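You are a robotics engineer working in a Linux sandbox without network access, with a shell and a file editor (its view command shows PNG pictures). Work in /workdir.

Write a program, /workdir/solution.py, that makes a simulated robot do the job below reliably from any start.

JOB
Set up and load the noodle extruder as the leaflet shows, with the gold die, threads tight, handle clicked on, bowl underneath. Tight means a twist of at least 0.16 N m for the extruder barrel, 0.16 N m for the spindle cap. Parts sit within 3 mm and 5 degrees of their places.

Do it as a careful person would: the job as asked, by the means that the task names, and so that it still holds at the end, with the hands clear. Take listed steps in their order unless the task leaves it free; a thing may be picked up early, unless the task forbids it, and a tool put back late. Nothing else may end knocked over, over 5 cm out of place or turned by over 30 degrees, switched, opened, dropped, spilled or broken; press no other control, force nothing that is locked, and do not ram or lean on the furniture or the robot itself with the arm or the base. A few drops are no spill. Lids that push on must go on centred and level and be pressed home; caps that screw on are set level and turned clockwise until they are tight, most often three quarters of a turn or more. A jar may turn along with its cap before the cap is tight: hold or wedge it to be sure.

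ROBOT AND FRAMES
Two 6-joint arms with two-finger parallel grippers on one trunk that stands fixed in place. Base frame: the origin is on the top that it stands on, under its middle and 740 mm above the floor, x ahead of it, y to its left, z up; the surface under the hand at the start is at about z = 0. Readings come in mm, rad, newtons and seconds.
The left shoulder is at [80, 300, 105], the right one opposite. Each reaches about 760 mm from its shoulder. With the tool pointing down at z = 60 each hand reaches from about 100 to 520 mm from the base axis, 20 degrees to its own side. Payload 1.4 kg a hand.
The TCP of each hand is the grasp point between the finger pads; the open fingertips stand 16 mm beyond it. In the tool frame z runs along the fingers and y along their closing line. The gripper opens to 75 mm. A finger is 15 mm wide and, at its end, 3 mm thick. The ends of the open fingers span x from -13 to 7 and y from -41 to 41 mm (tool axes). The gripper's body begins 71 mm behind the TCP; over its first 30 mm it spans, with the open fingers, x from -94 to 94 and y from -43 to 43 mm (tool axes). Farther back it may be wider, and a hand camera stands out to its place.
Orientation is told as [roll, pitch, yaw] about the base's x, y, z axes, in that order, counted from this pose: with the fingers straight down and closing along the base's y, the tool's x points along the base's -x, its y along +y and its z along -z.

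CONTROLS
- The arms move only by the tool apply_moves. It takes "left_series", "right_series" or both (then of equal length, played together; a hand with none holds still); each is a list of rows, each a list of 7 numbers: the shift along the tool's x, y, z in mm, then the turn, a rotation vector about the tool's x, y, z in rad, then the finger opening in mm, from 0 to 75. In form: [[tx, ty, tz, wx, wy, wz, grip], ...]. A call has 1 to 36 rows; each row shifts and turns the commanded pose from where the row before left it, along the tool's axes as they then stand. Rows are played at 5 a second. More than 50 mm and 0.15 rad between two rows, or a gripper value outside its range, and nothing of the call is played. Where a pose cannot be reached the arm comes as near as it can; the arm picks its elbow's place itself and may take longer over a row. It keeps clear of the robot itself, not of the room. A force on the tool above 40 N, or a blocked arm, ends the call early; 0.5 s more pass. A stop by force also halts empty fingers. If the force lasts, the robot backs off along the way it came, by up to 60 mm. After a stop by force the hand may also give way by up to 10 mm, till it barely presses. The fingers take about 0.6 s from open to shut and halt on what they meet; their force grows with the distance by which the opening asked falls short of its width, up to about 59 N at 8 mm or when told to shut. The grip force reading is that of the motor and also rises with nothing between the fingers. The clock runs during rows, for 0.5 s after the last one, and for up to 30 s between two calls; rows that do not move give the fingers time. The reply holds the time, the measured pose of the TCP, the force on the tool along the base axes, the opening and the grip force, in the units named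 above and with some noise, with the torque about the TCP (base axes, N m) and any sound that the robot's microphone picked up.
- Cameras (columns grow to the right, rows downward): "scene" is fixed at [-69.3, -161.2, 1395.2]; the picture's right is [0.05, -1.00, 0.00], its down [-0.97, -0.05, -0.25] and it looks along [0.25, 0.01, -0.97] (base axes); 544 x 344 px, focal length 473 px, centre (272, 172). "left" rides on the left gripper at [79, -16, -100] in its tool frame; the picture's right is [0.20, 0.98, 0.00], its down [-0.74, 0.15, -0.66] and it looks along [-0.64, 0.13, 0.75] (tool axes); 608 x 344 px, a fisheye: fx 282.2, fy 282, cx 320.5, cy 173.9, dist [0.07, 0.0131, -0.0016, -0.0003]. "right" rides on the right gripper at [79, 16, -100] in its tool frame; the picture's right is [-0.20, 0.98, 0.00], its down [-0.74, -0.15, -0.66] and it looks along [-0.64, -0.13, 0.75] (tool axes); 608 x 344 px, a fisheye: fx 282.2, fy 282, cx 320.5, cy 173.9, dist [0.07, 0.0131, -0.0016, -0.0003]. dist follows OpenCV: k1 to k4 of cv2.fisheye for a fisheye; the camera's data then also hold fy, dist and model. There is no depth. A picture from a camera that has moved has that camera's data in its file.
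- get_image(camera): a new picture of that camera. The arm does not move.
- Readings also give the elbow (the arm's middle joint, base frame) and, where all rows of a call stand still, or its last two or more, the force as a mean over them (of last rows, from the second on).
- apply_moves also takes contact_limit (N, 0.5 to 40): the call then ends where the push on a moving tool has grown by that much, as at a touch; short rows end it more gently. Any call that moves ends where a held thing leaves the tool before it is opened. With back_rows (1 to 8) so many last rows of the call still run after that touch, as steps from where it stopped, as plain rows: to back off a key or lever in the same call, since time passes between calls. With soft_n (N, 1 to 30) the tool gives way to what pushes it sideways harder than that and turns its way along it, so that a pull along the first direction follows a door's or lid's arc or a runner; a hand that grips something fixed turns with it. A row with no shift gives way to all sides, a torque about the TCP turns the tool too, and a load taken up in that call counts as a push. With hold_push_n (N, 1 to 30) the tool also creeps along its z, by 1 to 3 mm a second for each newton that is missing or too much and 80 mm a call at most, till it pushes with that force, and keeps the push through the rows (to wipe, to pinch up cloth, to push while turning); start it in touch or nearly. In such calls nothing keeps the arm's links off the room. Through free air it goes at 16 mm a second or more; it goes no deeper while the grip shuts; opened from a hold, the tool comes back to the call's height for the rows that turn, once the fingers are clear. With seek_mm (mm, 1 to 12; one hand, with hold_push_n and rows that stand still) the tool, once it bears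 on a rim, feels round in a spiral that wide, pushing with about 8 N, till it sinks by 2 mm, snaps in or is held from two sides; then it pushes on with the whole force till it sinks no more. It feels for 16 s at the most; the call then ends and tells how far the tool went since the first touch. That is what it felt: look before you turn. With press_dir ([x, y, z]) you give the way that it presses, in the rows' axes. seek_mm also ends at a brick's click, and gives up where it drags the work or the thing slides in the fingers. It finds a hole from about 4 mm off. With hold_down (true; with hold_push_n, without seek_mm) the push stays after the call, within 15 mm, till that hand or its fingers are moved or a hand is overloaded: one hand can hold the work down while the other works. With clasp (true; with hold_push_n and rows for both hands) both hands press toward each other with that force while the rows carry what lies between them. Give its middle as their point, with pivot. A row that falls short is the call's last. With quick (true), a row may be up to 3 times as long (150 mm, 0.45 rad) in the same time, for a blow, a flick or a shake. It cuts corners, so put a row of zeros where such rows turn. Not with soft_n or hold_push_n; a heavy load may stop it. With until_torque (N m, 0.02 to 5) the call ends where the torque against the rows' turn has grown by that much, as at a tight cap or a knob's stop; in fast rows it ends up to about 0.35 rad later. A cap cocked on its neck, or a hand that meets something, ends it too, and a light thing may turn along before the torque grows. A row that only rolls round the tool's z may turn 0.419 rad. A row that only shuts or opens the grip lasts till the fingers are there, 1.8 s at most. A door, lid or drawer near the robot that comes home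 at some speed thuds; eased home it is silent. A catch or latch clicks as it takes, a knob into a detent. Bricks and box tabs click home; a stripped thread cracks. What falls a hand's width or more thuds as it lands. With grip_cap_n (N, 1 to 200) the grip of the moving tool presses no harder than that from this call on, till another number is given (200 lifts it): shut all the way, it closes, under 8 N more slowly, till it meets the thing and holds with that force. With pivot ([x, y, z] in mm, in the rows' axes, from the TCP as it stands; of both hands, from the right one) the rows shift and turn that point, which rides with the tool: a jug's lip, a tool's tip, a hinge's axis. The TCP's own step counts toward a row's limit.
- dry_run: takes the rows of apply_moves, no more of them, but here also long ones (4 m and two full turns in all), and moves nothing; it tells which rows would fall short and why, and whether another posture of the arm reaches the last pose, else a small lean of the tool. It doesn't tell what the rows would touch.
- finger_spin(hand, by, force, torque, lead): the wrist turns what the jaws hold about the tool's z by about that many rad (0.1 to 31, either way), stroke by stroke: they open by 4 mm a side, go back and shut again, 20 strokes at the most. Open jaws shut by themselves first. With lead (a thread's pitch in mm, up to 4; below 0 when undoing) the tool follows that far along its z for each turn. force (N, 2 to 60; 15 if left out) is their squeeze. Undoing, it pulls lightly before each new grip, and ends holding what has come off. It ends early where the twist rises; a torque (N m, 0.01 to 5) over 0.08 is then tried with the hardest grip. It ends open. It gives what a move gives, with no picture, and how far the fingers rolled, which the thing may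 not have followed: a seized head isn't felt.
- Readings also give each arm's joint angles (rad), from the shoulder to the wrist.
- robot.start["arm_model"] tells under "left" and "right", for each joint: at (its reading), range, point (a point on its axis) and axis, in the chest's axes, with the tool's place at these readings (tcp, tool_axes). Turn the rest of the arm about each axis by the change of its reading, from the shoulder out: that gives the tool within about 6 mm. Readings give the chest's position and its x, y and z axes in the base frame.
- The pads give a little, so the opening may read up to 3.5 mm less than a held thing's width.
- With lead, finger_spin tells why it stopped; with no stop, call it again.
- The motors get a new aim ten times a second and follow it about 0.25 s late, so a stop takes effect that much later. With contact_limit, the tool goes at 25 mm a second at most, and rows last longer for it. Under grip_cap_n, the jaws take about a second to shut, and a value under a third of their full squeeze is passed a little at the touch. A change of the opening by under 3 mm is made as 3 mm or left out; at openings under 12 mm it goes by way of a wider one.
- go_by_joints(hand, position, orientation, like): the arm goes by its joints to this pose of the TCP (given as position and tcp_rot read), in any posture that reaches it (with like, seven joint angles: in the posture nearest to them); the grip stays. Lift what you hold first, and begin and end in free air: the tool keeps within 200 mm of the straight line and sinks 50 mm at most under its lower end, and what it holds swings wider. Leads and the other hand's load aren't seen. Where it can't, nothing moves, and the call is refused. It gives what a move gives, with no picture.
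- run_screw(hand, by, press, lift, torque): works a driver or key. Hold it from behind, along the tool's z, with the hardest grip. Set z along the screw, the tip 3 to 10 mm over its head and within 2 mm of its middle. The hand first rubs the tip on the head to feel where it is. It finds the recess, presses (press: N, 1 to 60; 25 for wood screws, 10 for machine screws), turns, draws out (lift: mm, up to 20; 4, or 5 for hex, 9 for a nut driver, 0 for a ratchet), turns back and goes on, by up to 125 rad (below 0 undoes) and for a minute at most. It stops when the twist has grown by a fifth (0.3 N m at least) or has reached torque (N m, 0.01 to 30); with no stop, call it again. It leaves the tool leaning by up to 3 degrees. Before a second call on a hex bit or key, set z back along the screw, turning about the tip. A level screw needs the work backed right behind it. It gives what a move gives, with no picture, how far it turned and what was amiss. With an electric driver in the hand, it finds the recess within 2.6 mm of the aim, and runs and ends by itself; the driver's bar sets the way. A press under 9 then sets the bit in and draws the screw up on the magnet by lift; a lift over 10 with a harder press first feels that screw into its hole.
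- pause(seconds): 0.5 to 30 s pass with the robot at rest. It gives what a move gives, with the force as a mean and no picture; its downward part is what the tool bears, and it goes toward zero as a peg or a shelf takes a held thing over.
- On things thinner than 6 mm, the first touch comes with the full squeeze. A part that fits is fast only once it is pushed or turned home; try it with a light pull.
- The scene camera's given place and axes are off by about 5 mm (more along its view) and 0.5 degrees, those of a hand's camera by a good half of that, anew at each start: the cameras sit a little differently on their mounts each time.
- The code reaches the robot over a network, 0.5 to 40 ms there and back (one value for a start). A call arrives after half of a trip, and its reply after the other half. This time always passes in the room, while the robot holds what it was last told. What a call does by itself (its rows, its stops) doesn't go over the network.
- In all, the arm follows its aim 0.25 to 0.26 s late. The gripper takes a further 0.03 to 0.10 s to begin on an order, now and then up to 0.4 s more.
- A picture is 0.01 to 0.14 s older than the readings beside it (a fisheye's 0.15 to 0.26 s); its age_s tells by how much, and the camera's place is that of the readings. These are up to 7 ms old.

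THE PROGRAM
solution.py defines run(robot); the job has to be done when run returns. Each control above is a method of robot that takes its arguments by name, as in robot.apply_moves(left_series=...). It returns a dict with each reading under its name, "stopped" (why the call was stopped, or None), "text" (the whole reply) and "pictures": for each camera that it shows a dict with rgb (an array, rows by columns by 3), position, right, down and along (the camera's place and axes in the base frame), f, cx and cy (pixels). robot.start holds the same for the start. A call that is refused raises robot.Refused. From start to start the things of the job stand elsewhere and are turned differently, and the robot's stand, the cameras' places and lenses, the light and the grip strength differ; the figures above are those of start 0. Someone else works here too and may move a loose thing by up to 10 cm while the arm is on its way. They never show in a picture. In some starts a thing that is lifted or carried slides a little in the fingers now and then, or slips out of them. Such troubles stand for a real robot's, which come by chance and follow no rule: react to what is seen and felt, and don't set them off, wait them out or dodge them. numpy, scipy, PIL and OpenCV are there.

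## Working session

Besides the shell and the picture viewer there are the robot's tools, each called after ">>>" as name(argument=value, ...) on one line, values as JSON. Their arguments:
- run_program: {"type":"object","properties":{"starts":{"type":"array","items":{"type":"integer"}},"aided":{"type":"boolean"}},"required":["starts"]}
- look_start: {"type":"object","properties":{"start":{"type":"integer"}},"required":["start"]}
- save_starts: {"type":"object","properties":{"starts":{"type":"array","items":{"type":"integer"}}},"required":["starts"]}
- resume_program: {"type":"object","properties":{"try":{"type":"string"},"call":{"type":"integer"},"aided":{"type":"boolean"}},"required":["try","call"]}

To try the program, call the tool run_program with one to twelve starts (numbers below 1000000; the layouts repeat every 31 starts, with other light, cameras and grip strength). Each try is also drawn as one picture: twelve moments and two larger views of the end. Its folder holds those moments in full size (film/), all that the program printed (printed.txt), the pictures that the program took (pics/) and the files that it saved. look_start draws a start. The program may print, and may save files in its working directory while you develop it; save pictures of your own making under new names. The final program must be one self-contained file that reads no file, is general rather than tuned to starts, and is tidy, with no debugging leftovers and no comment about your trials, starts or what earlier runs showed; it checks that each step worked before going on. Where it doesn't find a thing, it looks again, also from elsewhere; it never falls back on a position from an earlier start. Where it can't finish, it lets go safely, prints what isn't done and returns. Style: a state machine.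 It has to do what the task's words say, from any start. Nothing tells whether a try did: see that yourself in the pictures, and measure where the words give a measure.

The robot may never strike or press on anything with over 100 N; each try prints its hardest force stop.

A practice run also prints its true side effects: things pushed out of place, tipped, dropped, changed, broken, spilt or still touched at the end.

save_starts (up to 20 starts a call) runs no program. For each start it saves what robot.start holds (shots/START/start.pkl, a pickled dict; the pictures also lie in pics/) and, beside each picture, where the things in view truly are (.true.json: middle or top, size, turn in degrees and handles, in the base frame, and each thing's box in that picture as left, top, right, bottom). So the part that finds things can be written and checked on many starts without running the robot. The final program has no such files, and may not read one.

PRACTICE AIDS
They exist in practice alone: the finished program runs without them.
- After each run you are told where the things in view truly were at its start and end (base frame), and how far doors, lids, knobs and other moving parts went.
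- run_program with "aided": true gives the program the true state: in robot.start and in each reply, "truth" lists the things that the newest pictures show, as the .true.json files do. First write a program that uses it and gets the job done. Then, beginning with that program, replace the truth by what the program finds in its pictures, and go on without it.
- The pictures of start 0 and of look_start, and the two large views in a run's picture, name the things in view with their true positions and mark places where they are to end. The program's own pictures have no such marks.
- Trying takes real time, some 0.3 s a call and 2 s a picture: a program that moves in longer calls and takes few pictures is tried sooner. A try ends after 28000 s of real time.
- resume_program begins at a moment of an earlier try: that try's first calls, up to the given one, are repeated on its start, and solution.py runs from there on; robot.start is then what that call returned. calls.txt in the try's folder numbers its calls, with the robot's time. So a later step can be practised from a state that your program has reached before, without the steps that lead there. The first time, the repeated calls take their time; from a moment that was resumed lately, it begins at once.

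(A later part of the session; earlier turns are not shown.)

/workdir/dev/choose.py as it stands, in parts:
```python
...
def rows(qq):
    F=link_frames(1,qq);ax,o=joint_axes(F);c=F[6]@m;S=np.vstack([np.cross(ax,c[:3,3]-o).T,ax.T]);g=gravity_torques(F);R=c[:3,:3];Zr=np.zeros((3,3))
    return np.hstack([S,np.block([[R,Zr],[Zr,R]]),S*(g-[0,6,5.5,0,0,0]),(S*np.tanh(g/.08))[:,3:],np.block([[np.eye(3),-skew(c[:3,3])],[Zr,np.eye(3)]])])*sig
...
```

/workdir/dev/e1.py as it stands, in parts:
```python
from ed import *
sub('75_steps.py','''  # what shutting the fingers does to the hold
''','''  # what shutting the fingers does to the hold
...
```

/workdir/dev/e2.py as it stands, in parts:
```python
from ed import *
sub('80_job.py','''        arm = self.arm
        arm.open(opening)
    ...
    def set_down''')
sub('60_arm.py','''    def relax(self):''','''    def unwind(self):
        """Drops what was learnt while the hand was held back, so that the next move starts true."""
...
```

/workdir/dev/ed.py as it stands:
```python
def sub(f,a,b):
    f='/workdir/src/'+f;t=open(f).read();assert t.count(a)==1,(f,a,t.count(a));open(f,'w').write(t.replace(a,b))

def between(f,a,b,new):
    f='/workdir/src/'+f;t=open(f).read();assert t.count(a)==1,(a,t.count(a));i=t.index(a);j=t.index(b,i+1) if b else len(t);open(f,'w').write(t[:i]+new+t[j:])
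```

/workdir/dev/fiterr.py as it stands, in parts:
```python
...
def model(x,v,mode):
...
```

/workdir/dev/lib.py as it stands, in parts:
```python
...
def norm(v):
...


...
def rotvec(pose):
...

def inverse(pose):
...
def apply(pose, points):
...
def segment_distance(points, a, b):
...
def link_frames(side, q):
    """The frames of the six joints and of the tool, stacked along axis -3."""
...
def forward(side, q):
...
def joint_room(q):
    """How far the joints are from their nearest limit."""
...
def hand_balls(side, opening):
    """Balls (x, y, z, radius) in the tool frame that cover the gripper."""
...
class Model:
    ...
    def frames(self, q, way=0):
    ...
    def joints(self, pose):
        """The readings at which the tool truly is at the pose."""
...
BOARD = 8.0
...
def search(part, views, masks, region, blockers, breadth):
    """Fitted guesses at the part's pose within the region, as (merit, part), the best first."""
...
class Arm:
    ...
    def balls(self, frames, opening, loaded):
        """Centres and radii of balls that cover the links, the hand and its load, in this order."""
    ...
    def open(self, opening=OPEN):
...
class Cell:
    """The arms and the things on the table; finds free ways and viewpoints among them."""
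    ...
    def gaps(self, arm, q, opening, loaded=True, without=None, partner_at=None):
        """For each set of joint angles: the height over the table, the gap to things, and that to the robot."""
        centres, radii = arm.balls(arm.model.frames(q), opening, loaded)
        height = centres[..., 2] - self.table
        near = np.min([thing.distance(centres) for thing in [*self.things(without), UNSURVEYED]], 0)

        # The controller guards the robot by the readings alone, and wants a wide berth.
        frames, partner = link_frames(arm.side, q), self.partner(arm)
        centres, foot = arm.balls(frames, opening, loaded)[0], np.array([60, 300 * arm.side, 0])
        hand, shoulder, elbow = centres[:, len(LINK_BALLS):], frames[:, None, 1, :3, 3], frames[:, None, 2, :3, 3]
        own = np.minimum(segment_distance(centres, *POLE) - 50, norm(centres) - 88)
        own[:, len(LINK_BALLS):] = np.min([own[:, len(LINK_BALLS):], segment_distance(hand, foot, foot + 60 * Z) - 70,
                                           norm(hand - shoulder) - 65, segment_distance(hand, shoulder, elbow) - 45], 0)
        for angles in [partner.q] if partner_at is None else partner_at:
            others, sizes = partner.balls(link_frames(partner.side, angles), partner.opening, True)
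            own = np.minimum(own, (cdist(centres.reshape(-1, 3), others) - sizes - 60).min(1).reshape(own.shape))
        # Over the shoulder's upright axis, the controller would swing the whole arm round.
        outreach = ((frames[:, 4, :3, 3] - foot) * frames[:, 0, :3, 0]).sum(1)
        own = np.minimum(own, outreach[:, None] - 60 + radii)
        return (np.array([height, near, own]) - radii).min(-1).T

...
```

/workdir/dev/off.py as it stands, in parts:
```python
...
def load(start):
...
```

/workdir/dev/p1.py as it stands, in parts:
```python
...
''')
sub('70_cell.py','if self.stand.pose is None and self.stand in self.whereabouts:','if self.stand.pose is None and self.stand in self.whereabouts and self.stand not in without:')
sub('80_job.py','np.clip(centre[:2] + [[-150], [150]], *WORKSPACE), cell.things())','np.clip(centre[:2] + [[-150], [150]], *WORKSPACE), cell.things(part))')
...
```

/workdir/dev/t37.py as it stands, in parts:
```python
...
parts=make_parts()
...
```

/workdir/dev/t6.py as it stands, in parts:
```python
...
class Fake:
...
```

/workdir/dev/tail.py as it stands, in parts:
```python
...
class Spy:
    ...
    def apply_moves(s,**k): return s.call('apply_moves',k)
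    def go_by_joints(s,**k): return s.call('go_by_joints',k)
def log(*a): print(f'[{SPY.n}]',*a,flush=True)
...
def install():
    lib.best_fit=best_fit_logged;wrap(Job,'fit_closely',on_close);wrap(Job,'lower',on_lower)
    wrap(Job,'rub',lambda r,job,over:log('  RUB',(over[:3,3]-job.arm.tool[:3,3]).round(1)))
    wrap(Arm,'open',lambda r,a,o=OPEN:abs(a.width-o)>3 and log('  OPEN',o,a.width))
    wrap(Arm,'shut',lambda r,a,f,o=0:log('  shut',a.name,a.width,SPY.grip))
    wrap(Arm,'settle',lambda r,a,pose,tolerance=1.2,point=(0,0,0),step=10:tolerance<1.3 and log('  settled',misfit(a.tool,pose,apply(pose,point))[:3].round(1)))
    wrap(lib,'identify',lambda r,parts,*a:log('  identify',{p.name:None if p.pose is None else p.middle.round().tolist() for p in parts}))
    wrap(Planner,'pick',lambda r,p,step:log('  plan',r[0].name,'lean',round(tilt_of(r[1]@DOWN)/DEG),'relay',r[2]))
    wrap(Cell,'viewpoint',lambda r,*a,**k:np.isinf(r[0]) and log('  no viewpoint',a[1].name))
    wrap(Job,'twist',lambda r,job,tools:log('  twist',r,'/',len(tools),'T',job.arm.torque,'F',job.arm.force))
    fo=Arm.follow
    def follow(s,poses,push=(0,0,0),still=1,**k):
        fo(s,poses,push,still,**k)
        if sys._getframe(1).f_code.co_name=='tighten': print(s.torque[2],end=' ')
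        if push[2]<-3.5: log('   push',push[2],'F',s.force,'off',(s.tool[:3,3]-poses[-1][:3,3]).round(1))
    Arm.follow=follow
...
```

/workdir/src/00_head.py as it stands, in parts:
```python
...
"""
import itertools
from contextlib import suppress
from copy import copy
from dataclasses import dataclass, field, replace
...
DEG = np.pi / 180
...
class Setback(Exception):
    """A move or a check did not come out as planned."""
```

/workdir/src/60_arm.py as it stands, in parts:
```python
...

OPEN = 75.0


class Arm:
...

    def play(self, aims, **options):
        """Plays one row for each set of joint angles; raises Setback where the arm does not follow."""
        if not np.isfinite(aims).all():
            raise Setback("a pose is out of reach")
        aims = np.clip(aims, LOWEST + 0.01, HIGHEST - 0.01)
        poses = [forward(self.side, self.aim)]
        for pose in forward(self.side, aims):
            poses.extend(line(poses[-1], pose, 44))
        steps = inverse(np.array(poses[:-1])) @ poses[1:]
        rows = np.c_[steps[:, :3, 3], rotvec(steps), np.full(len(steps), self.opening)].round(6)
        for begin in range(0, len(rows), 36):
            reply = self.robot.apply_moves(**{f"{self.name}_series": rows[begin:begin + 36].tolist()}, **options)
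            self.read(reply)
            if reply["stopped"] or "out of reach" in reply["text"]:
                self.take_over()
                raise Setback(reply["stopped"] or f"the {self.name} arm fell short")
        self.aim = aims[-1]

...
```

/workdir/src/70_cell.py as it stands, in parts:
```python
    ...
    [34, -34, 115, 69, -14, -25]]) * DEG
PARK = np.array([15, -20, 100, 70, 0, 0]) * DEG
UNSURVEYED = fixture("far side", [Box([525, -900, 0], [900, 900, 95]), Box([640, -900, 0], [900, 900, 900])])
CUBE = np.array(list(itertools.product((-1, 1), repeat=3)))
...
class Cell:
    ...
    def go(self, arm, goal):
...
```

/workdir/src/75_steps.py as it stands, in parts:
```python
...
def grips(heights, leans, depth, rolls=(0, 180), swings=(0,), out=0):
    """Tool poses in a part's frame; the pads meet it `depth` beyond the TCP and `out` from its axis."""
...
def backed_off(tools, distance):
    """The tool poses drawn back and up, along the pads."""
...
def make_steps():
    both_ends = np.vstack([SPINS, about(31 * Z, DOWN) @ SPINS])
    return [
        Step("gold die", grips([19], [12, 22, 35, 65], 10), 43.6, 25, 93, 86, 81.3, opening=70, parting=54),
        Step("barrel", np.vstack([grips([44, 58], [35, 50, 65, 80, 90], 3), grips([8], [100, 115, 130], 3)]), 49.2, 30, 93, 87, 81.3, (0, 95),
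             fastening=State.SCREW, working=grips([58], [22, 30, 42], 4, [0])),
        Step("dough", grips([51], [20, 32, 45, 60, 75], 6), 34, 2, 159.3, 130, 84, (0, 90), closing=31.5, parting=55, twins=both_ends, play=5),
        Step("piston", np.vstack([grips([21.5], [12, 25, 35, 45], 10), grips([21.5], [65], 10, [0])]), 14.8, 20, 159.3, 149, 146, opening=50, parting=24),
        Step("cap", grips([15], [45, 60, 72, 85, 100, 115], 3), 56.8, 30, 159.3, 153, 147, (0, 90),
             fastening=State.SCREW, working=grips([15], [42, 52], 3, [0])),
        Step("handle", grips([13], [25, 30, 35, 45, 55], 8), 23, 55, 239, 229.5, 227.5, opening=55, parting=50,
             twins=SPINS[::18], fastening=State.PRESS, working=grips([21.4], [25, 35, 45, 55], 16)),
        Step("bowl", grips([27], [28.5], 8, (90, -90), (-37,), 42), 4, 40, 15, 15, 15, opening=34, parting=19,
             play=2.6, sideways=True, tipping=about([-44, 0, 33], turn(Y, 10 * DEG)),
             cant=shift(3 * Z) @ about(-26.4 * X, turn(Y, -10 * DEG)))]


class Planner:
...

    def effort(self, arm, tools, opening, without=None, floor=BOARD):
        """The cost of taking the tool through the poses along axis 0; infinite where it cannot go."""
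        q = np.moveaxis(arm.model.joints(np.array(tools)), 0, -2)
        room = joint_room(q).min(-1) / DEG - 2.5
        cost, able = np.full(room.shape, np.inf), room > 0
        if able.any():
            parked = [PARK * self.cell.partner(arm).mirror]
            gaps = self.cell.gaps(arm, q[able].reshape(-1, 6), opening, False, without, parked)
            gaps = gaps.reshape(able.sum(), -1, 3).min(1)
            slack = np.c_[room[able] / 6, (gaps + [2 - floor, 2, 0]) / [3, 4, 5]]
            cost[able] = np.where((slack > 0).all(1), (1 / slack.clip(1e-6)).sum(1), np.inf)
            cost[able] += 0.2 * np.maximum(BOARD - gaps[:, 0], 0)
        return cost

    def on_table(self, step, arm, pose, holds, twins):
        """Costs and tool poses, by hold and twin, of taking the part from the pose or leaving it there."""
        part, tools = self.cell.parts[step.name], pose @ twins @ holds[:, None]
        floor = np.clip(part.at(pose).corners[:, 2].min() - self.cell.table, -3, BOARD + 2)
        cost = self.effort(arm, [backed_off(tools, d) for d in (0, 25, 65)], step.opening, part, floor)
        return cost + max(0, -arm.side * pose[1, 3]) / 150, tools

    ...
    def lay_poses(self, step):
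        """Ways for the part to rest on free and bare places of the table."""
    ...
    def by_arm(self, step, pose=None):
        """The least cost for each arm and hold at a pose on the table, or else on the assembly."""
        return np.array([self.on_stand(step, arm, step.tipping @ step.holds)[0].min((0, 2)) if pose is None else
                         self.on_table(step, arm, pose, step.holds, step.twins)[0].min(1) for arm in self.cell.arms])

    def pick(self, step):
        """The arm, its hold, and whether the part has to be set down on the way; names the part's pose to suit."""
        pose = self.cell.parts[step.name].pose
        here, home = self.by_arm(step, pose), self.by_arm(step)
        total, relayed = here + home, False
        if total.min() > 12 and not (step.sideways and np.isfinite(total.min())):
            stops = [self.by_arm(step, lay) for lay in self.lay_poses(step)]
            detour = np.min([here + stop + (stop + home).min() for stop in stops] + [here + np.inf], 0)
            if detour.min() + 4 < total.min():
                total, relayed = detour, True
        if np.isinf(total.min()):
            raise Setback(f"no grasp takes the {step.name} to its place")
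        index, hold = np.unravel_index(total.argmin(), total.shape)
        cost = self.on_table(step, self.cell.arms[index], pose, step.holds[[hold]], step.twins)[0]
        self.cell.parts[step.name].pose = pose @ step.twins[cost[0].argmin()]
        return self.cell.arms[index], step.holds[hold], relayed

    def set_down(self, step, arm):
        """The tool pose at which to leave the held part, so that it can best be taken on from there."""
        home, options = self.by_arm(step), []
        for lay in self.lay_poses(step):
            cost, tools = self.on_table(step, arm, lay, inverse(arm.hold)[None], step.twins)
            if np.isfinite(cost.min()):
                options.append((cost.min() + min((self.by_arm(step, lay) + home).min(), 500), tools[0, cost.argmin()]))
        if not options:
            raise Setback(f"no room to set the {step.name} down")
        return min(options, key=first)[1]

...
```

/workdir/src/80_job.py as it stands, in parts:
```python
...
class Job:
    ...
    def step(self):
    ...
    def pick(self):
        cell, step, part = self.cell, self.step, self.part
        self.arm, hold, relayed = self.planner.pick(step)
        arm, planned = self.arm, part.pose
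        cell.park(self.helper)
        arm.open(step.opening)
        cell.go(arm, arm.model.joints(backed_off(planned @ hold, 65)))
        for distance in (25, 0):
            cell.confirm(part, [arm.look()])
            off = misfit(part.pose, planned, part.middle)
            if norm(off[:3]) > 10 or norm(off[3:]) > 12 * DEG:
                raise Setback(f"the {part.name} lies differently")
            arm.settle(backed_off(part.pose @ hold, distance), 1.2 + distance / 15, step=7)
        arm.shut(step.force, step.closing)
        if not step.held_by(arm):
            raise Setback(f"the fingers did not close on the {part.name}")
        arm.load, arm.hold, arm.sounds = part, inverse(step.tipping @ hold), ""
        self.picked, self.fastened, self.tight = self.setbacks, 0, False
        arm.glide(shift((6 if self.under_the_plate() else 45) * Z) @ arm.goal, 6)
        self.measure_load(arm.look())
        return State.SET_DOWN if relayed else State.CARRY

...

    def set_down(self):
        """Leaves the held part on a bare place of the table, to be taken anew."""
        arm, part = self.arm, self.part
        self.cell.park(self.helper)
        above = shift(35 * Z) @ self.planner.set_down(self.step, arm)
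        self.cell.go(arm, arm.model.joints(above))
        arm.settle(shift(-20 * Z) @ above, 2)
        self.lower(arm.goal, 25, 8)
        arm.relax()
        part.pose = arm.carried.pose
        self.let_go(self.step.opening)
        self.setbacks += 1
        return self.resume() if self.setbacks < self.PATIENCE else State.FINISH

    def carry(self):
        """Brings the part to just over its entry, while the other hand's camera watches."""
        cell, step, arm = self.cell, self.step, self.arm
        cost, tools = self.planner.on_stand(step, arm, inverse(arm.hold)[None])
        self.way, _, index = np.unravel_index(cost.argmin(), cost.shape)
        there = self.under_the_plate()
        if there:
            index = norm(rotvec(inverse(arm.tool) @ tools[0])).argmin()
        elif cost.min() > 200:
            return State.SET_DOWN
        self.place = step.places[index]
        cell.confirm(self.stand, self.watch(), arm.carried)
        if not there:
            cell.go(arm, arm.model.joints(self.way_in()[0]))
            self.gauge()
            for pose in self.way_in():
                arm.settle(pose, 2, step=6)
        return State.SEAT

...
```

>>> run_program(starts=[0], aided=true)

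```text
start 0: the program ran to its end; ended at 36 s after 1004 calls; force stops 0; side effects: none; picture: runs/047_start0/film.png
truly, at the start (base frame, mm): noodle extruder stand middle [300.0, -34.0, 47.0], turned -91.0 degrees; round hole die middle [439.0, 204.0, 11.0], turned -8.0 degrees; buckwheat dough roll middle [247.0, -182.0, 39.0], turned -46.0 degrees; extruder piston middle [346.0, -182.0, 20.0], turned -38.0 degrees; blue noodle bowl middle [382.0, -480.0, 23.0], turned 95.0 degrees; extruder barrel middle [355.0, 121.0, 36.0], turned 123.0 degrees; spindle cap middle [241.0, 127.0, 24.0], turned 49.0 degrees; spindle handle middle [300.0, -351.0, 19.0], turned -90.0 degrees; extruder parts board middle [309.0, 247.0, 4.0], turned -95.0 degrees; slotted die middle [311.0, 376.0, 19.0], turned -95.0 degrees; dough board middle [300.0, -345.0, 4.0], turned -90.0 degrees; noodle extruder leaflet middle [593.0, -61.0, 133.0], turned -82.0 degrees; purple towel middle [641.0, -490.0, 23.0], its own corners [[645.0, -409.0, 3.0], [530.0, -507.0, 9.0], [741.0, -549.0, 3.0], [609.0, -416.0, 48.0]], 27% lying open
truly, at the end (base frame, mm): noodle extruder stand middle [300.0, -34.0, 47.0], turned -91.0 degrees; round hole die middle [439.0, 204.0, 11.0], turned -8.0 degrees; buckwheat dough roll middle [247.0, -182.0, 39.0], turned -46.0 degrees; extruder piston middle [346.0, -182.0, 20.0], turned -38.0 degrees; blue noodle bowl middle [382.0, -480.0, 23.0], turned 95.0 degrees; extruder barrel middle [355.0, 121.0, 36.0], turned 123.0 degrees; spindle cap middle [241.0, 127.0, 24.0], turned 49.0 degrees; spindle handle middle [300.0, -351.0, 19.0], turned -90.0 degrees; slotted die middle [311.0, 376.0, 19.0], turned -95.0 degrees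; dough board middle [300.0, -345.0, 4.0], turned -90.0 degrees; extruder parts board middle [309.0, 247.0, 4.0], turned -95.0 degrees; purple towel middle [641.0, -490.0, 23.0], its own corners [[645.0, -409.0, 3.0], [530.0, -507.0, 9.0], [741.0, -549.0, 3.0], [609.0, -416.0, 48.0]], 27% lying open; noodle extruder leaflet middle [593.0, -61.0, 133.0], turned -82.0 degrees
every row is in reach
every row is in reach
left hand would fall short: row 6, 7, 8 (row 6: the arm would meet the robot's body; short by 10.0 mm and 0.087 rad; no clear posture reaches the last pose from here; it does with the tool turned by [0.314, 0.297, -0.314] rad about the base axes)
every row is in reach
every row is in reach
left hand would fall short: row 7, 8 (row 7: the arm would meet the robot's body; short by 11.0 mm and 0.035 rad; no clear posture reaches the last pose from here; it does with the tool turned by [0.105, 0.244, -0.017] rad about the base axes)
every row is in reach
every row is in reach
every row is in reach
left hand would fall short: row 8 (row 8: the arm would meet the robot's body; short by 23.0 mm and 0.0 rad; no clear posture reaches the last pose from here; it does with the tool turned by [0.105, 0.244, 0.035] rad about the base axes)
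every row is in reach
left hand would fall short: row 8 (row 8: the arm would meet the robot's body; short by 6.0 mm and 0.0 rad; no clear posture reaches the last pose from here; it does with the tool turned by [-0.244, 0.105, 0.035] rad about the base axes)
```

```bash
cd /workdir/dev; cat > t53.py <<'E'
from rv import *
from t6 import Fake
D=pickle.load(open('../runs/047_start0/dry.pkl','rb'))
import collections
print(collections.Counter(re.sub(r'[-\d.]+,? ?','',d[3].split(';')[0]) for d in D))
c=Cell(Fake('100'));rows=[]
for side,q,q2,r in D:
    a=c.arms[int(side<0)];frames=link_frames(side,q[None]);cen,rad=a.balls(frames,75,False);L=len(LINK_BALLS);foot=np.array([60,300*side,0])
    hand=cen[:,L:];sh,el=frames[:,None,1,:3,3],frames[:,None,2,:3,3]
    t=[(segment_distance(cen,*POLE)-50-rad).min(),(norm(cen)-88-rad).min(),(segment_distance(hand,foot,foot+60*Z)-70-rad[L:]).min(),(norm(hand-sh)-65-rad[L:]).min(),(segment_distance(hand,sh,el)-45-rad[L:]).min(),((frames[0,4,:3,3]-foot)*frames[0,0,:3,0]).sum()-60]
    bad='short' in r and '8' in r.split('(')[0];early='short' in r and r.split('row ')[1][0]!='8'
    rows.append(t+[bad,early])
R=np.array(rows,float);pickle.dump(R,open('/tmp/R.pkl','wb'))
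for k,name in enumerate(('pole','origin','foot','shoulder','upper','outreach')):
    m=R[:,:6].argmin(1)==k;print(name,m.sum())
    for lo in range(-45,15,5):
        s=m&(R[:,k]>=lo)&(R[:,k]<lo+5)
        if s.any(): print('   ',lo,s.sum(),'bad',int(R[s,6].sum()),'early',int(R[s,7].sum()))
E
python3 t53.py
```

```text
Counter({'every row is in reach': 485, "left hand would fall short: row (row : the arm would meet the robot's body": 266, "right hand would fall short: row (row : the arm would meet the robot's body": 248, 'left hand would fall short: row (row : the arm would meet the other arm': 1})
pole 220
    -45 19 bad 13 early 3
    -40 16 bad 11 early 2
    -35 18 bad 7 early 4
    -30 25 bad 12 early 5
    -25 19 bad 4 early 1
    -20 15 bad 5 early 1
    -15 20 bad 2 early 1
    -10 20 bad 2 early 1
    -5 19 bad 1 early 0
    0 12 bad 1 early 0
    5 16 bad 0 early 0
    10 7 bad 0 early 0
origin 136
    -45 3 bad 3 early 1
    -40 8 bad 8 early 1
    -35 7 bad 7 early 0
    -30 10 bad 9 early 1
    -25 7 bad 2 early 0
    -20 14 bad 2 early 0
    -15 11 bad 2 early 0
    -10 22 bad 0 early 0
    -5 17 bad 1 early 1
    0 18 bad 3 early 2
    5 10 bad 1 early 1
    10 4 bad 0 early 0
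foot 85
    -45 6 bad 6 early 6
    -40 5 bad 5 early 5
    -35 10 bad 10 early 10
    -30 9 bad 9 early 9
    -25 8 bad 8 early 8
    -20 9 bad 9 early 8
    -15 7 bad 6 early 4
    -10 6 bad 4 early 3
    -5 8 bad 5 early 2
    0 8 bad 6 early 1
    5 7 bad 5 early 1
    10 2 bad 2 early 1
shoulder 489
    -45 26 bad 26 early 17
    -40 34 bad 34 early 26
    -35 36 bad 36 early 25
    -30 35 bad 35 early 14
    -25 43 bad 33 early 14
    -20 39 bad 33 early 8
    -15 52 bad 27 early 8
    -10 53 bad 22 early 2
    -5 50 bad 16 early 4
    0 43 bad 11 early 1
    5 54 bad 10 early 4
    10 24 bad 6 early 1
upper 70
    -45 6 bad 6 early 3
    -40 7 bad 7 early 3
    -35 6 bad 6 early 1
    -30 10 bad 10 early 1
    -25 7 bad 7 early 1
    -20 8 bad 8 early 0
    -15 5 bad 4 early 1
    -10 5 bad 2 early 0
    -5 5 bad 0 early 0
    0 2 bad 1 early 0
    5 6 bad 0 early 0
    10 3 bad 0 early 0
outreach 0
```

```bash
cd /workdir/dev; cat > t54.py <<'E'
from rv import *
from t6 import Fake
from scipy.optimize import minimize
D=pickle.load(open('../runs/047_start0/dry.pkl','rb'));R=pickle.load(open('/tmp/R.pkl','rb'))
c=Cell(Fake('100'));L=len(LINK_BALLS)
k=0
for (side,q,q2,r),t in zip(D,R):
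    if t[6] and not t[7] and t[:6].min()>-3:
        a=c.arms[int(side<0)];frames=link_frames(side,q[None]);cen,rad=a.balls(frames,75,False);foot=np.array([60,300*side,0]);cen=cen[0]
        d=segment_distance(cen[L:],foot,foot+105*Z)-rad[L:];i=d.argmin()
        loc=apply(inverse(frames[0,0]),cen[L+i])
        T=frames[0,6]
        print(side,t[:6].round(),'ball',hand_balls(side,75)[i],'at',(cen[L+i]-foot).round(),'link1',loc.round(),'q',(q/DEG).round(),re.search('short by [\d.]+',r)[0])
E
python3 t54.py; python3 -c "
import pickle;s=pickle.load(open('/workdir/shots/100/start.pkl','rb'));print(s['arm_model'].keys() if hasattr(s['arm_model'],'keys') else 0)"
```

```text
1.0 [ -3.  42. 242. 229. 175. 398.] ball [  88.  -18. -110.   22.] at [  75. -325.   67.] link1 [329.  57. -38.] q [-87.  48.  82.  38.  77. -13.] short by 46.0
1.0 [122. 212.  28.  12.  23.  86.] ball [  88.  -18. -110.   22.] at [ 69.  54. 160.] link1 [ 35. -81.  55.] q [104. -30. 146.  56. -21.  21.] short by 41.0
1.0 [142. 227.   3.   4.  24.  82.] ball [-85.   49.5 -55.   13. ] at [25. 83. 57.] link1 [ 85. -11. -48.] q [ 81. -20. 149.  63. -32.  68.] short by 9.0
1.0 [155. 118.   9.  19.  39.  67.] ball [  88.  -18. -110.   22.] at [ 34. -95.  29.] link1 [ 94. -37. -76.] q [-49. -45. 166.  14.  20.  18.] short by 46.0
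1.0 [199. 200.   6.   3.  23.  67.] ball [-85.  -49.5 -55.   13. ] at [ 87. -19.  65.] link1 [ 83.  33. -40.] q [ -34.  -33.  153.   53.   31. -104.] short by 42.0
1.0 [176. 240.  18.   4.  24. 124.] ball [ -4.  -48.5 -38.   11. ] at [27. 95. 87.] link1 [ 97. -21. -18.] q [ 87. -12. 137.  66. -10. -51.] short by 28.0
1.0 [ 49.  40.  17.  -3.  17. 109.] ball [ -5.  -49.5 -54.   13. ] at [-19. -91. 103.] link1 [83. 42. -2.] q [-129.  -14.  141.   67.   20.  -55.] short by 20.0
1.0 [118. 203.  20.   6.  26.  55.] ball [ -44.    0. -165.   31.] at [-43. 107. 141.] link1 [115.  -1.  36.] q [112. -36. 165.  35. -44. 114.] short by 32.0
1.0 [235. 260.  26.  10.  30. 138.] ball [ -5.   49.5 -54.   13. ] at [ 31. 101.  98.] link1 [ 95. -46.  -7.] q [ 99.   1. 137.  69. -29.  43.] short by 4.0
1.0 [172. 238.  10.  22.  42.  87.] ball [-85.   49.5 -55.   13. ] at [56. 74. 22.] link1 [ 91. -20. -83.] q [ 66. -13. 154.  49. -35.  72.] short by 46.0
1.0 [196. 229.   4.   5.  25.  69.] ball [-85.  -49.5 -55.   13. ] at [83. 25. 49.] link1 [ 85.  21. -56.] q [   3.  -32.  156.   47.   19. -116.] short by 65.0
1.0 [160. 233.   3.  18.  38.  76.] ball [-85.   49.5 -55.   13. ] at [25. 82. 20.] link1 [ 80. -30. -85.] q [ 94. -16. 157.  47. -39.  77.] short by 49.0
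1.0 [33.  4.  9. 10. 30. 63.] ball [-85.   49.5 -55.   13. ] at [ 13. -91.  17.] link1 [ 82. -43. -88.] q [-54. -28. 164.  35. -35. 106.] short by 50.0
1.0 [ 20.  24.  22.   7.  23. 124.] ball [  88.  -18. -110.   22.] at [ 78. -60. 144.] link1 [68. 71. 39.] q [-84. -12. 138.  65. -11. -46.] short by 32.0
1.0 [37. 31. 13.  4. 24. 87.] ball [ -5.  -49.5 -54.   13. ] at [ -9. -95.  82.] link1 [ 84.  45. -23.] q [-123.  -24.  148.   59.   10.  -75.] short by 46.0
1.0 [  4.  11.  31.  17.  37. 119.] ball [ -5.  -49.5 -54.   13. ] at [  22. -110.   86.] link1 [111.  19. -19.] q [-88. -15. 140.  60.  -2. -72.] short by 9.0
1.0 [190. 238.   8.  14.  34.  86.] ball [-85.   49.5 -55.   13. ] at [-54.  73.  32.] link1 [ 90. -11. -73.] q [133. -15. 152.  55. -32.  68.] short by 37.0
1.0 [169. 237.  14.   6.  26. 122.] ball [ 4. 39. 14.  2.] at [32. 80. 49.] link1 [ 86.  -1. -56.] q [ 69. -14. 135.  71.  -5.  24.] short by 13.0
1.0 [ 87.  56.  11.   2.  22. 108.] ball [ -5.   49.5 -54.   13. ] at [ 30. -86.  89.] link1 [ 66. -63. -16.] q [-27.   1. 146.  65. -38.  45.] short by 17.0
1.0 [47. 52. 14. -2. 18. 84.] ball [ -5.   49.5 -54.   13. ] at [ 33. -87.  87.] link1 [ 91.  20. -18.] q [-81. -29. 146.  58.   4.  40.] short by 42.0
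1.0 [ 57.  40.  27.  11.  31. 145.] ball [ -4.   48.5 -38.   11. ] at [  17. -103.   87.] link1 [ 98. -37. -18.] q [-60.  -1. 135.  70. -22.  40.] short by 17.0
1.0 [ 63. 190.   7.   6.  26.  62.] ball [  88.  -18. -110.   22.] at [-27.  95.  61.] link1 [ 91.  40. -44.] q [ 83. -40. 153.  49. -45. -65.] short by 13.0
1.0 [154. 232.  13.  -1.   6. 111.] ball [  88.  -18. -110.   22.] at [-46.  59. 168.] link1 [44. 61. 63.] q [ 74. -17. 140.  65.   5. -32.] short by 33.0
1.0 [77. 77.  9.  3. 23. 97.] ball [-55.  -48.5 -46.   11. ] at [ 61. -67.  52.] link1 [ 83.  36. -53.] q [-71. -10. 148.  63.  33. -55.] short by 27.0
-1.0 [158. 229.   6.  19.  39.  79.] ball [-85.  -49.5 -55.   13. ] at [-14. -88.  28.] link1 [ 88.  16. -77.] q [-109.  -20.  156.   48.   31.  -83.] short by 38.0
-1.0 [123.  93.   5.  -3.  17. 121.] ball [  4. -39.  14.   2.] at [40. 66. 26.] link1 [ 74.  23. -79.] q [ 41. -10. 140.  65.  10. -31.] short by 36.0
-1.0 [139. 215.  14.   1.  21.  83.] ball [ -5.  -49.5 -54.   13. ] at [-44. -84.  80.] link1 [ 95.  -4. -25.] q [-115.  -29.  147.   56.    9.  -32.] short by 46.0
-1.0 [133. 207.   4.   5.  25.  53.] ball [  88.   18. -110.   22.] at [ 60. -75.  35.] link1 [ 89. -36. -70.] q [-29. -39. 157.  50.  50.  76.] short by 29.0
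-1.0 [156. 230.  20.  -2.  18. 112.] ball [ -4.  -48.5 -38.   11. ] at [  7. -93. 103.] link1 [91. 19. -2.] q [-97. -18. 136.  70.   9. -48.] short by 8.0
-1.0 [48. 26. -0. 10. 30. 73.] ball [-85.   49.5 -55.   13. ] at [-38.  73.  42.] link1 [ 81. -16. -63.] q [129. -24. 155.  53. -30.  83.] short by 25.0
-1.0 [32. 29. 18. 10. 30. 71.] ball [ -5.   49.5 -54.   13. ] at [-16. 100.  68.] link1 [ 90.  45. -37.] q [ 72. -33. 153.  50.  35.  74.] short by 38.0
-1.0 [121. 217.  17.   6.  26.  90.] ball [ -5.  -49.5 -54.   13. ] at [ 11. -98.  76.] link1 [ 98.   6. -29.] q [-87. -26. 147.  56. -11. -77.] short by 53.0
-1.0 [117. 216.  16.   0.  20.  88.] ball [ -5.  -49.5 -54.   13. ] at [ 60. -74.  87.] link1 [ 92.  25. -18.] q [-66. -26. 145.  60.  -1. -78.] short by 4.0
-1.0 [236. 260.  11.   6.   9. 145.] ball [  4. -39.  14.   2.] at [-27. -79.   9.] link1 [ 83.  -6. -96.] q [-105.    2.  137.   64.    6.  -15.] short by 54.0
-1.0 [218. 255.  34.   9.   3. 150.] ball [  88.   18. -110.   22.] at [ 58. -61. 173.] link1 [73. 42. 68.] q [-76.  -3. 133.  67.   3.  -9.] short by 30.0
-1.0 [170. 237.  25.  12.  32. 123.] ball [  4. -39.  14.   2.] at [  1. -97.  33.] link1 [ 96.   7. -72.] q [-93. -14. 137.  65.   5. -31.] short by 27.0
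-1.0 [103. 208.  11.   1.  21.  56.] ball [ -5.   49.5 -54.   13. ] at [ 92. -14.  71.] link1 [ 65.  66. -34.] q [-54. -32. 156.  58.  54.  91.] short by 41.0
-1.0 [ 94.  76.  18.   1.  21. 112.] ball [ -4.  -48.5 -38.   11. ] at [55. 80. 94.] link1 [ 97.  -2. -11.] q [ 57. -18. 137.  67.   5. -38.] short by 19.0
-1.0 [114. 215.  10.   2.  22.  81.] ball [-85.   49.5 -55.   13. ] at [ 67. -63.  73.] link1 [ 87.  29. -32.] q [-62. -27. 150.  56.   0. 103.] short by 18.0
-1.0 [58. 42. -2.  4. 24. 72.] ball [-85.  -49.5 -55.   13. ] at [55. 59. 41.] link1 [ 80.   6. -64.] q [ 42. -23. 154.  55.  28. -77.] short by 64.0
-1.0 [35. 28.  4. 13. 33. 76.] ball [-85.  -49.5 -55.   13. ] at [45. 74. 42.] link1 [ 86.  12. -63.] q [ 51. -25. 155.  50.  26. -91.] short by 27.0
-1.0 [168. 228.  -0.   5.  25.  76.] ball [-85.  -49.5 -55.   13. ] at [-40. -73.  46.] link1 [ 82.   9. -59.] q [-125.  -22.  153.   58.   30.  -74.] short by 45.0
-1.0 [ 70. 193.  13.  -2.  18.  62.] ball [-85.   49.5 -55.   13. ] at [ 38. -84.  87.] link1 [ 87.  30. -18.] q [-85. -39. 150.  56.   5. 110.] short by 4.0
-1.0 [100. 204.   9.   2.  22.  69.] ball [ -5.  -49.5 -54.   13. ] at [ 70. -59.  67.] link1 [ 91.  16. -38.] q [-50. -35. 152.  51.  12. -44.] short by 64.0
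-1.0 [80. 71. 10. 14. 34. 77.] ball [-85.   49.5 -55.   13. ] at [47. 80. 45.] link1 [ 91. -20. -60.] q [ 72. -28. 155.  46. -23. 106.] short by 20.0
dict_keys(['left', 'right'])/workdir/dev/t54.py:13: SyntaxWarning: invalid escape sequence '\d'
  print(side,t[:6].round(),'ball',hand_balls(side,75)[i],'at',(cen[L+i]-foot).round(),'link1',loc.round(),'q',(q/DEG).round(),re.search('short by [\d.]+',r)[0])
```

```bash
cd /workdir/dev; python3 -c "
import pickle,collections
D=pickle.load(open('../runs/047_start0/dry.pkl','rb'))
print(collections.Counter(d[3].split('(')[0].split(':')[-1] for d in D))"; grep -vE "fit#|settled" ../runs/046_start73/out.txt | sed 's/eyes.*//' | cut -c1-200 | awk '/^\[3[2-9][0-9]\]|^\[4[0-2][0-9]\]|^[A-Z]/' | head -50
```

```text
Counter({'every row is in reach': 485, ' row 8 ': 298, ' row 7, 8 ': 165, ' row 6, 7, 8 ': 38, ' row 5, 6, 7, 8 ': 8, ' row 7 ': 4, ' row 4, 5, 6, 7, 8 ': 2})
PICK: the barrel lies differently
[329]   CLOSE#38 barrel c [ -0.3  -0.  120.4] tilt 0.2 true c [  0.4   0.1 119.5] tilt 0 
[329] == PICK dough t=720 real=929 cpu=92
[329]   plan right lean 75 relay False
[340]   shut right 32.8 (0.1, 2.9)
[343] == CARRY dough t=749 real=953 cpu=93
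[357]   CLOSE#47 dough c [-11.1  -3.7 231.9] tilt 47.4 true c [-13.4  -2.6 230.5] tilt 133 
CARRY: the right hand is held back
[368] == RECOVER dough t=811 real=1034 cpu=99
[370] == CARRY dough t=812 real=1036 cpu=99
[370] == SET_DOWN dough t=812 real=1036 cpu=99
SET_DOWN: no free way for the left arm
[370] == RECOVER dough t=812 real=1043 cpu=105
[372] == CARRY dough t=819 real=1052 cpu=105
[372] == SET_DOWN dough t=819 real=1052 cpu=105
[389]   lower 16.1/25.0 off [ 2.7 -0.1] F [ 1.  -0.3  4.2]
[392] == PICK dough t=867 real=1111 cpu=108
[392]   plan right lean 45 relay False
[403]   shut right 32.5 (0.0, 3.1)
[406] == CARRY dough t=887 real=1132 cpu=109
[418]   CLOSE#54 dough c [  7.9  -2.4 229.3] tilt 4.3 true c [  7.7  -2.  228.5] tilt 176 
[421] == SEAT dough t=922 real=1174 cpu=111
[428]   CLOSE#57 dough c [  0.9  -0.  197.6] tilt 0.0 true c [  1.4   0.2 196.5] tilt 180 
PICK: no grasp takes the handle to its place
PICK: no grasp takes the handle to its place
PICK: no grasp takes the handle to its place
PICK: no grasp takes the handle to its place
PICK: no grasp takes the handle to its place
```

```bash
cd /workdir/dev; cat > e3.py <<'E'
from ed import *
sub('60_arm.py','''    def play(self, aims, **options):''','''    def series(self, poses, opening):
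        """The rows that lead the commanded pose from the first of the poses through the others."""
        steps = inverse(np.array(poses[:-1])) @ poses[1:]
        return {f"{self.name}_series": np.c_[steps[:, :3, 3], rotvec(steps), [opening] * len(steps)].round(6).tolist()}

    def may_take(self, tools, opening, via):
        """Whether the controller, which guards the robot itself, would let the hand take the tool poses."""
        last = self.model.joints(np.array(tools))
        path = np.vstack([np.linspace(self.aim, via, 4), np.linspace(via, last[0], 7)[1:-1], last])
        text = self.robot.dry_run(**self.series(forward(self.side, path), opening))["text"]
        short = re.findall(r"\\d+", text.partition("(")[0])
        return "robot's body" not in text or int(short[-1]) < len(path) - len(tools)

    def play(self, aims, **options):''')
sub('60_arm.py','''        steps = inverse(np.array(poses[:-1])) @ poses[1:]
        rows = np.c_[steps[:, :3, 3], rotvec(steps), np.full(len(steps), self.opening)].round(6)
        for begin in range(0, len(rows), 36):
            reply = self.robot.apply_moves(**{f"{self.name}_series": rows[begin:begin + 36].tolist()}, **options)
''','''        for begin in range(0, len(poses) - 1, 36):
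            reply = self.robot.apply_moves(**self.series(poses[begin:begin + 37], self.opening), **options)
''')
sub('00_head.py','import itertools\n','import itertools\nimport re\n')
sub('75_steps.py','''    def effort(self, arm, tools, opening, without=None, floor=BOARD):
        """The cost of taking the tool through the poses along axis 0; infinite where it cannot go."""
        q = np.moveaxis(arm.model.joints(np.array(tools)), 0, -2)
        room = joint_room(q).min(-1) / DEG - 2.5
''','''    def effort(self, arm, tools, opening, without=None, floor=BOARD, daring=0):
        """The cost of taking the tool through the poses along axis 0; infinite where it cannot go.

        With daring (0 to 1) it may come nearer to the ends of the joints and to the robot itself.
        """
        q = np.moveaxis(arm.model.joints(np.array(tools)), 0, -2)
        room = joint_room(q).min(-1) / DEG - 2.5 + 2 * daring
''')
sub('75_steps.py','(gaps + [2 - floor, 2, 0])','(gaps + [2 - floor, 2, 25 * daring])')
sub('75_steps.py','''    def on_table(self, step, arm, pose, holds, twins):''','''    def on_table(self, step, arm, pose, holds, daring=0):''')
sub('75_steps.py','pose @ twins @ holds[:, None]','pose @ step.twins @ holds[:, None]')
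sub('75_steps.py','step.opening, part, floor)','step.opening, part, floor, daring)')
sub('75_steps.py','step.holds, step.twins)[0].min(1) for arm in self.cell.arms])','step.holds)[0].min(1) for arm in self.cell.arms])')
sub('75_steps.py','inverse(arm.hold)[None], step.twins)','inverse(arm.hold)[None])')
between('75_steps.py','    def pick(self, step):','    def set_down(self','''    def pick(self, step, whim):
        """The arm, its hold, and whether the part has to be set down on the way; names the part's pose to suit.

        A whim scatters the costs, so that a grasp that has failed is not chosen for ever.
        """
        cell, part = self.cell, self.cell.parts[step.name]
        home, detour = self.by_arm(step), None
        for daring in (0, 0.5, 1):
            here = np.array([self.on_table(step, arm, part.pose, step.holds, daring)[0] for arm in cell.arms])
            here *= cell.random.lognormal(0, whim, home.shape)[..., None]
            for _ in range(15):
                best = (here + home[..., None]).min()
                if detour is None and best > (1e9 if step.sideways else 12):
                    stops = [self.by_arm(step, lay) for lay in self.lay_poses(step)]
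                    detour = 4 + np.min([stop + (stop + home).min() for stop in stops] + [home + np.inf], 0)
                onward = home if detour is None else np.minimum(home, detour)
                total = here + onward[..., None]
                if np.isinf(total.min()):
                    break
                index, hold, twin = np.unravel_index(total.argmin(), total.shape)
                arm, pose = cell.arms[index], part.pose @ step.twins[twin]
                if arm.may_take([backed_off(pose @ step.holds[hold], d) for d in (65, 25, 0)], step.opening, arm.home):
                    part.pose = pose
                    return arm, step.holds[hold], onward[index, hold] < home[index, hold]
                here[index, hold, twin] = np.inf
        raise Setback(f"no grasp takes the {step.name} to its place")

''')
sub('75_steps.py','grips([13], [25, 30, 35, 45, 55], 8)','grips([13], [3, 14, 25, 30, 35, 45, 55], 8)')
sub('75_steps.py','grips([19], [12, 22, 35, 65], 10)','grips([19], [2, 12, 22, 35, 65], 10)')
sub('75_steps.py','grips([21.5], [12, 25, 35, 45], 10)','grips([21.5], [2, 12, 25, 35, 45], 10)')
sub('75_steps.py','grips([51], [20, 32, 45, 60, 75], 6)','grips([51], [8, 20, 32, 45, 60, 75], 6)')
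sub('80_job.py','self.planner.pick(step)','self.planner.pick(step, 0.3 * np.clip(self.setbacks - 1, 0, 3))')
# the parking place belongs to the arm
sub('70_cell.py','PARK = np.array([15, -20, 100, 70, 0, 0]) * DEG\n','')
sub('60_arm.py','OPEN = 75.0\n','OPEN = 75.0\nPARK = np.array([15, -20, 100, 70, 0, 0]) * DEG  # joint angles of the left arm\n')
sub('60_arm.py','''def may_take(self, tools, opening, via):''','def may_take(self, tools, opening):')
sub('60_arm.py','''        last = self.model.joints(np.array(tools))
''','''        via, last = PARK * self.mirror, self.model.joints(np.array(tools))
''')
sub('75_steps.py',', step.opening, arm.home):',', step.opening):')
E
python3 e3.py; sed -i 's/lambda r,p,step:log/lambda r,p,step,whim:log/; s/    def go_by_joints(s/    def dry_run(s,**k):\n        r=s.r.dry_run(**k);s.n+=1;"in reach" in r["text"] or log("  DRY",r["text"][:110]);return r\n&/' tail.py; cd ..; python3 build.py; cd dev; python3 t37.py "gold die" piston dough handle | cut -c1-150; cat t6.py | head -20; cat off.py
```

```text
gold die lean 2 xup -0.03 57.7 38.5 20.9 13.6 13.2 at [ 0. 35. 16.] low 12.8 shut 1.5 [  0. -23.  16.]
gold die lean 2 xup 0.03 57.7 38.5 20.9 13.6 13.2 at [ 0. 35. 11.] low 12.7 shut 1.5 [ -0. -23.  16.]
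gold die lean 12 xup -0.21 56.6 37.6 20.4 13.6 13.2 at [ 0. 35. 11.] low 11.7 shut 1.5 [-1. 23.  8.]
gold die lean 12 xup 0.21 56.5 37.5 20.4 13.6 13.2 at [ -1. -35.  16.] low 11.5 shut 1.5 [-1. 23. 16.]
gold die lean 22 xup -0.37 55.5 36.6 19.7 13.5 13.2 at [ 2. 35. 16.] low 10.8 shut 1.5 [ -1. -23.   8.]
gold die lean 22 xup 0.37 55.2 36.4 19.7 13.5 13.2 at [-3. 35. 16.] low 10.4 shut 1.5 [ -3. -23.  16.]
gold die lean 35 xup -0.57 53.9 35.3 18.9 13.4 13.2 at [  4. -35.  16.] low 10.1 shut 1.5 [-1. 23.  8.]
gold die lean 35 xup 0.57 53.5 35.0 18.7 13.4 13.2 at [ -4. -35.  15.] low 9.5 shut 1.5 [-4. 23. 15.]
gold die lean 65 xup -0.91 50.3 32.6 17.6 13.3 13.2 at [-1. 35.  9.] low 10.1 shut 1.5 [ -2. -23.   9.]
gold die lean 65 xup 0.91 49.7 32.1 17.2 13.4 13.2 at [-7. 35. 13.] low -44.4 shut 1.5 [-2. 23. 12.]
dough lean 8 xup -0.14 48.7 32.1 19.9 18.5 18.5 at [ 2. 38. 16.] low 40.1 shut -0.5 [  1. -18.  16.]
dough lean 8 xup 0.14 48.7 32.1 19.9 18.5 18.5 at [-1. 38. 16.] low 40.0 shut -0.5 [-1. 18. 16.]
dough lean 20 xup -0.34 47.8 31.6 19.8 18.5 18.5 at [  3. -38.  13.] low 39.2 shut -0.5 [ 2. 18. 13.]
dough lean 20 xup 0.34 47.7 31.5 19.8 18.5 18.5 at [  1. -38.   3.] low 38.9 shut -0.5 [ 1. 18.  3.]
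dough lean 32 xup -0.53 47.0 31.1 19.7 18.5 18.5 at [  6. -38.  16.] low 38.8 shut -0.5 [ 6. 18. 15.]
dough lean 32 xup 0.53 46.8 30.9 19.7 18.5 18.5 at [ -2. -38.   9.] low 38.3 shut -0.5 [-5. 18. 14.]
dough lean 45 xup -0.71 46.3 30.6 19.6 18.5 18.5 at [ 7. 38. 13.] low 39.0 shut -0.5 [ -0. -18.   6.]
dough lean 45 xup 0.71 46.0 30.4 19.6 18.5 18.5 at [ -7. -38.  13.] low 20.6 shut -0.5 [ 0. 18.  6.]
dough lean 60 xup -0.87 45.8 30.2 19.5 18.5 18.5 at [  7. -38.  10.] low 39.9 shut -0.5 [  7. -18.  10.]
dough lean 60 xup 0.87 45.3 29.8 19.4 18.5 18.5 at [ 7. 38.  2.] low -6.0 shut -0.5 [  0. -18.   6.]
dough lean 75 xup -0.97 45.5 30.0 19.4 18.5 18.5 at [ 7. 38.  7.] low 41.7 shut -0.5 [  7. -18.   8.]
dough lean 75 xup 0.97 45.0 29.5 19.4 18.5 18.5 at [  7. -38.   5.] low -28.7 shut -0.5 [ -5. -18.   7.]
piston lean 2 xup -0.03 59.5 40.8 24.3 17.8 6.9 at [  2. -25.  16.] low 15.3 shut 1.3 [ 0.  9. 16.]
piston lean 2 xup 0.03 59.5 40.8 24.3 17.8 6.9 at [-2. 25. 16.] low 15.2 shut 1.3 [ 0. -9. 16.]
piston lean 12 xup -0.21 58.8 40.3 24.1 17.3 6.1 at [ 7. 25. 16.] low 14.2 shut 1.3 [ 1.  9. 16.]
piston lean 12 xup 0.21 58.8 40.3 24.1 17.1 6.1 at [ -8. -25.  16.] low 14.0 shut 1.3 [-1. -9. 16.]
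piston lean 25 xup -0.42 57.8 39.4 23.6 16.0 5.0 at [ 7. 25. 16.] low 13.1 shut 1.3 [ 1. -9. 11.]
piston lean 25 xup 0.42 57.6 39.3 23.6 15.6 4.8 at [-8. 25. 16.] low 12.7 shut 1.3 [-3.  9. 16.]
piston lean 35 xup -0.57 57.0 38.7 23.1 15.2 4.5 at [ 7. 25. 16.] low 12.6 shut 1.3 [-1. -9.  8.]
piston lean 35 xup 0.57 56.8 38.5 23.1 14.7 4.2 at [-8. 25. 16.] low 12.0 shut 1.3 [-4. -9. 15.]
piston lean 45 xup -0.71 56.3 38.1 22.7 14.5 4.3 at [ 7. 25. 16.] low 12.3 shut 1.3 [ 4.  9. 14.]
piston lean 45 xup 0.71 56.0 37.8 22.6 13.9 3.8 at [ -8. -25.  16.] low -6.1 shut 1.3 [-0. -9. 11.]
piston lean 65 xup -0.91 55.1 37.1 22.1 13.8 4.6 at [ 7. 25. 16.] low 12.6 shut 1.3 [ 7. -9. 13.]
handle lean 3 xup -0.05 51.0 32.6 18.0 15.8 15.8 at [ 0. 28. 11.] low 4.6 shut 1.3 [  0. -13.  11.]
handle lean 3 xup 0.05 51.0 32.6 18.0 15.8 15.8 at [-0. 28. 11.] low 4.6 shut 1.3 [ -0. -13.  16.]
handle lean 14 xup -0.24 50.2 32.1 17.9 15.8 15.8 at [  1. -28.  11.] low 3.5 shut 1.3 [  2. -13.  16.]
handle lean 14 xup 0.24 50.2 32.1 17.9 15.8 15.8 at [  2. -28.   2.] low 3.3 shut 1.3 [ 1. 13.  3.]
handle lean 25 xup -0.42 49.4 31.4 17.8 15.8 15.8 at [  4. -28.  16.] low 2.8 shut 1.3 [ -0. -13.   7.]
handle lean 25 xup 0.42 49.2 31.3 17.8 15.8 15.8 at [-4. 28. 16.] low 2.4 shut 1.3 [ -4. -13.  16.]
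handle lean 30 xup -0.5 49.0 31.1 17.8 15.8 15.8 at [ 5. 28. 16.] low 2.6 shut 1.3 [  4. -13.  16.]
handle lean 30 xup 0.5 48.8 31.0 17.8 15.8 15.8 at [ -3. -28.  12.] low 2.1 shut 1.3 [ -3. -13.  13.]
handle lean 35 xup -0.57 48.7 30.9 17.7 15.8 15.8 at [ 5. 28. 14.] low 2.4 shut 1.3 [ 6. 13. 16.]
handle lean 35 xup 0.57 48.4 30.7 17.8 15.8 15.8 at [ -2. -28.  10.] low 1.9 shut 1.3 [-2. 13. 11.]
handle lean 45 xup -0.71 47.8 30.4 17.6 15.8 15.8 at [ 7. 28. 15.] low 2.4 shut 1.3 [ -0. -13.   7.]
handle lean 45 xup 0.71 47.1 30.1 17.7 15.8 15.8 at [-8. 28. 16.] low -16.0 shut 1.3 [ -8. -13.  16.]
handle lean 55 xup -0.82 45.9 30.0 17.6 15.8 15.8 at [  7. -28.  13.] low 2.7 shut 1.3 [  7. -13.  13.]
handle lean 55 xup 0.82 44.8 29.6 17.6 15.8 15.8 at [ -2. -28.   9.] low -34.3 shut 1.3 [  7. -13.   3.]
from off import *
class Fake:
    def __init__(s,k=0): s.start=pickle.load(open(f'/workdir/shots/{k}/start.pkl','rb'))
if __name__=='__main__':
  for s in sys.argv[1:]:
    V,M,tr,P,n=calibrated(s);c=Cell(Fake());t=time.time()
    c.fixtures+=find_leaflet(P[n>2],c.random)
    miss=identify([c.stand],V,WORKSPACE,c.things())
    miss+=identify([p for p in c.parts.values() if p is not c.stand],V,WORKSPACE,c.things())
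    R={k:p.pose for k,p in c.parts.items() if p.pose is not None}
    A=np.array([apply(R[k],MID[k]) for k in R]);B=np.array([tr[NAMES[k]]['centre'] for k in R]);ok=norm(A-B)<40
    for _ in range(3):
        a,b=A[ok].mean(0),B[ok].mean(0);Rm=Rotation.align_vectors(np.vstack([B[ok]-b,300*Z]),np.vstack([A[ok]-a,300*Z]))[0];E=Rm.apply(A-a)+b-B;ok=norm(E)<max(5,2*np.median(norm(E)))
    print('start',s,'t%.0f'%(time.time()-t),(Rm.as_rotvec()/DEG).round(1),(b-a).round(1),'missing',[p.name for p in miss],'leaflet',c.fixtures[-1].shapes[0].low.round(),c.fixtures[-1].shapes[0].high.round())
    for k,e in zip(R,E): print(f' {k[:6]}',*e.round().astype(int),'T%.0f'%(tilt_of(R[k])/DEG-tr[NAMES[k]]['tilt']),end=' |')
    print();pickle.dump(R,open(f'/tmp/found{s}.pkl','wb'))
import sys,os;os.environ['OMP_NUM_THREADS']=os.environ['OPENBLAS_NUM_THREADS']='1';sys.path.insert(0,'/workdir/dev')
from lib import *
import lib,pickle,glob,time,json
from mont import mont
cv2.setNumThreads(1);np.set_printoptions(precision=2,suppress=True,linewidth=200)
def load(start):
    S=pickle.load(open(sorted(glob.glob(f'/workdir/runs/*start{start}/survey.pkl'))[-1],'rb'));models={h:Model(s) for h,s in SIDES.items()}
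    V=[View(v['pic'],models[v['h']],v['q'],v['way'] if 'way' in v else np.sign(v['q']-v['prev'])*(abs(v['q']-v['prev'])>.02),v['w']) for v in S]
    tr={t['name']:t for v in S for t in v['truth'] or []}
    return V,list(models.values()),tr
NAMES={'stand':'noodle extruder stand','gold die':'round hole die','slotted die':'slotted die','barrel':'extruder barrel','dough':'buckwheat dough roll','piston':'extruder piston','cap':'spindle cap','handle':'spindle handle','bowl':'blue noodle bowl'}
MID={'stand':[0,-5,46.5],'gold die':[0,0,11],'slotted die':[0,0,11],'barrel':[0,0,39],'dough':[0,0,31],'piston':[0,0,12],'cap':[0,0,46],'handle':[0,0,11],'bowl':[0,0,18.5]}
def calibrated(s):
    f=f'/tmp/cal2_{s}.pkl'
    if not os.path.exists(f):
        V,M,tr=load(s);P,n=calibrate(V,M)
        for m in M: learn_table_tint(m,V)
        for v in V: v.__dict__.pop('tint',0)
        pickle.dump((V,M,tr,P,n),open(f,'wb'))
    return pickle.load(open(f,'rb'))
def overlay(v,parts,size=300,spacing=3,blockers=(),pad=10):
    U=np.vstack([visible_edges(v,p,[o for o in parts if o is not p]+list(blockers),spacing)[1] for p in parts])
    if not len(U): U=np.array([[0,0],[600,340.]])
    lo=np.clip(U.min(0)-pad,0,[590,330]).astype(int);hi=np.clip(U.max(0)+pad,lo+8,[608,344]).astype(int);z=size/max(hi-lo)
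    im=cv2.resize(v.rgb[lo[1]:hi[1],lo[0]:hi[0],::-1],None,fx=z,fy=z,interpolation=cv2.INTER_CUBIC)
    for u in (U-lo+.5)*z-.5: cv2.circle(im,(int(u[0]*8),int(u[1]*8)),8,(255,0,255),-1,cv2.LINE_AA,3)
    return im[::-1,::-1]
```

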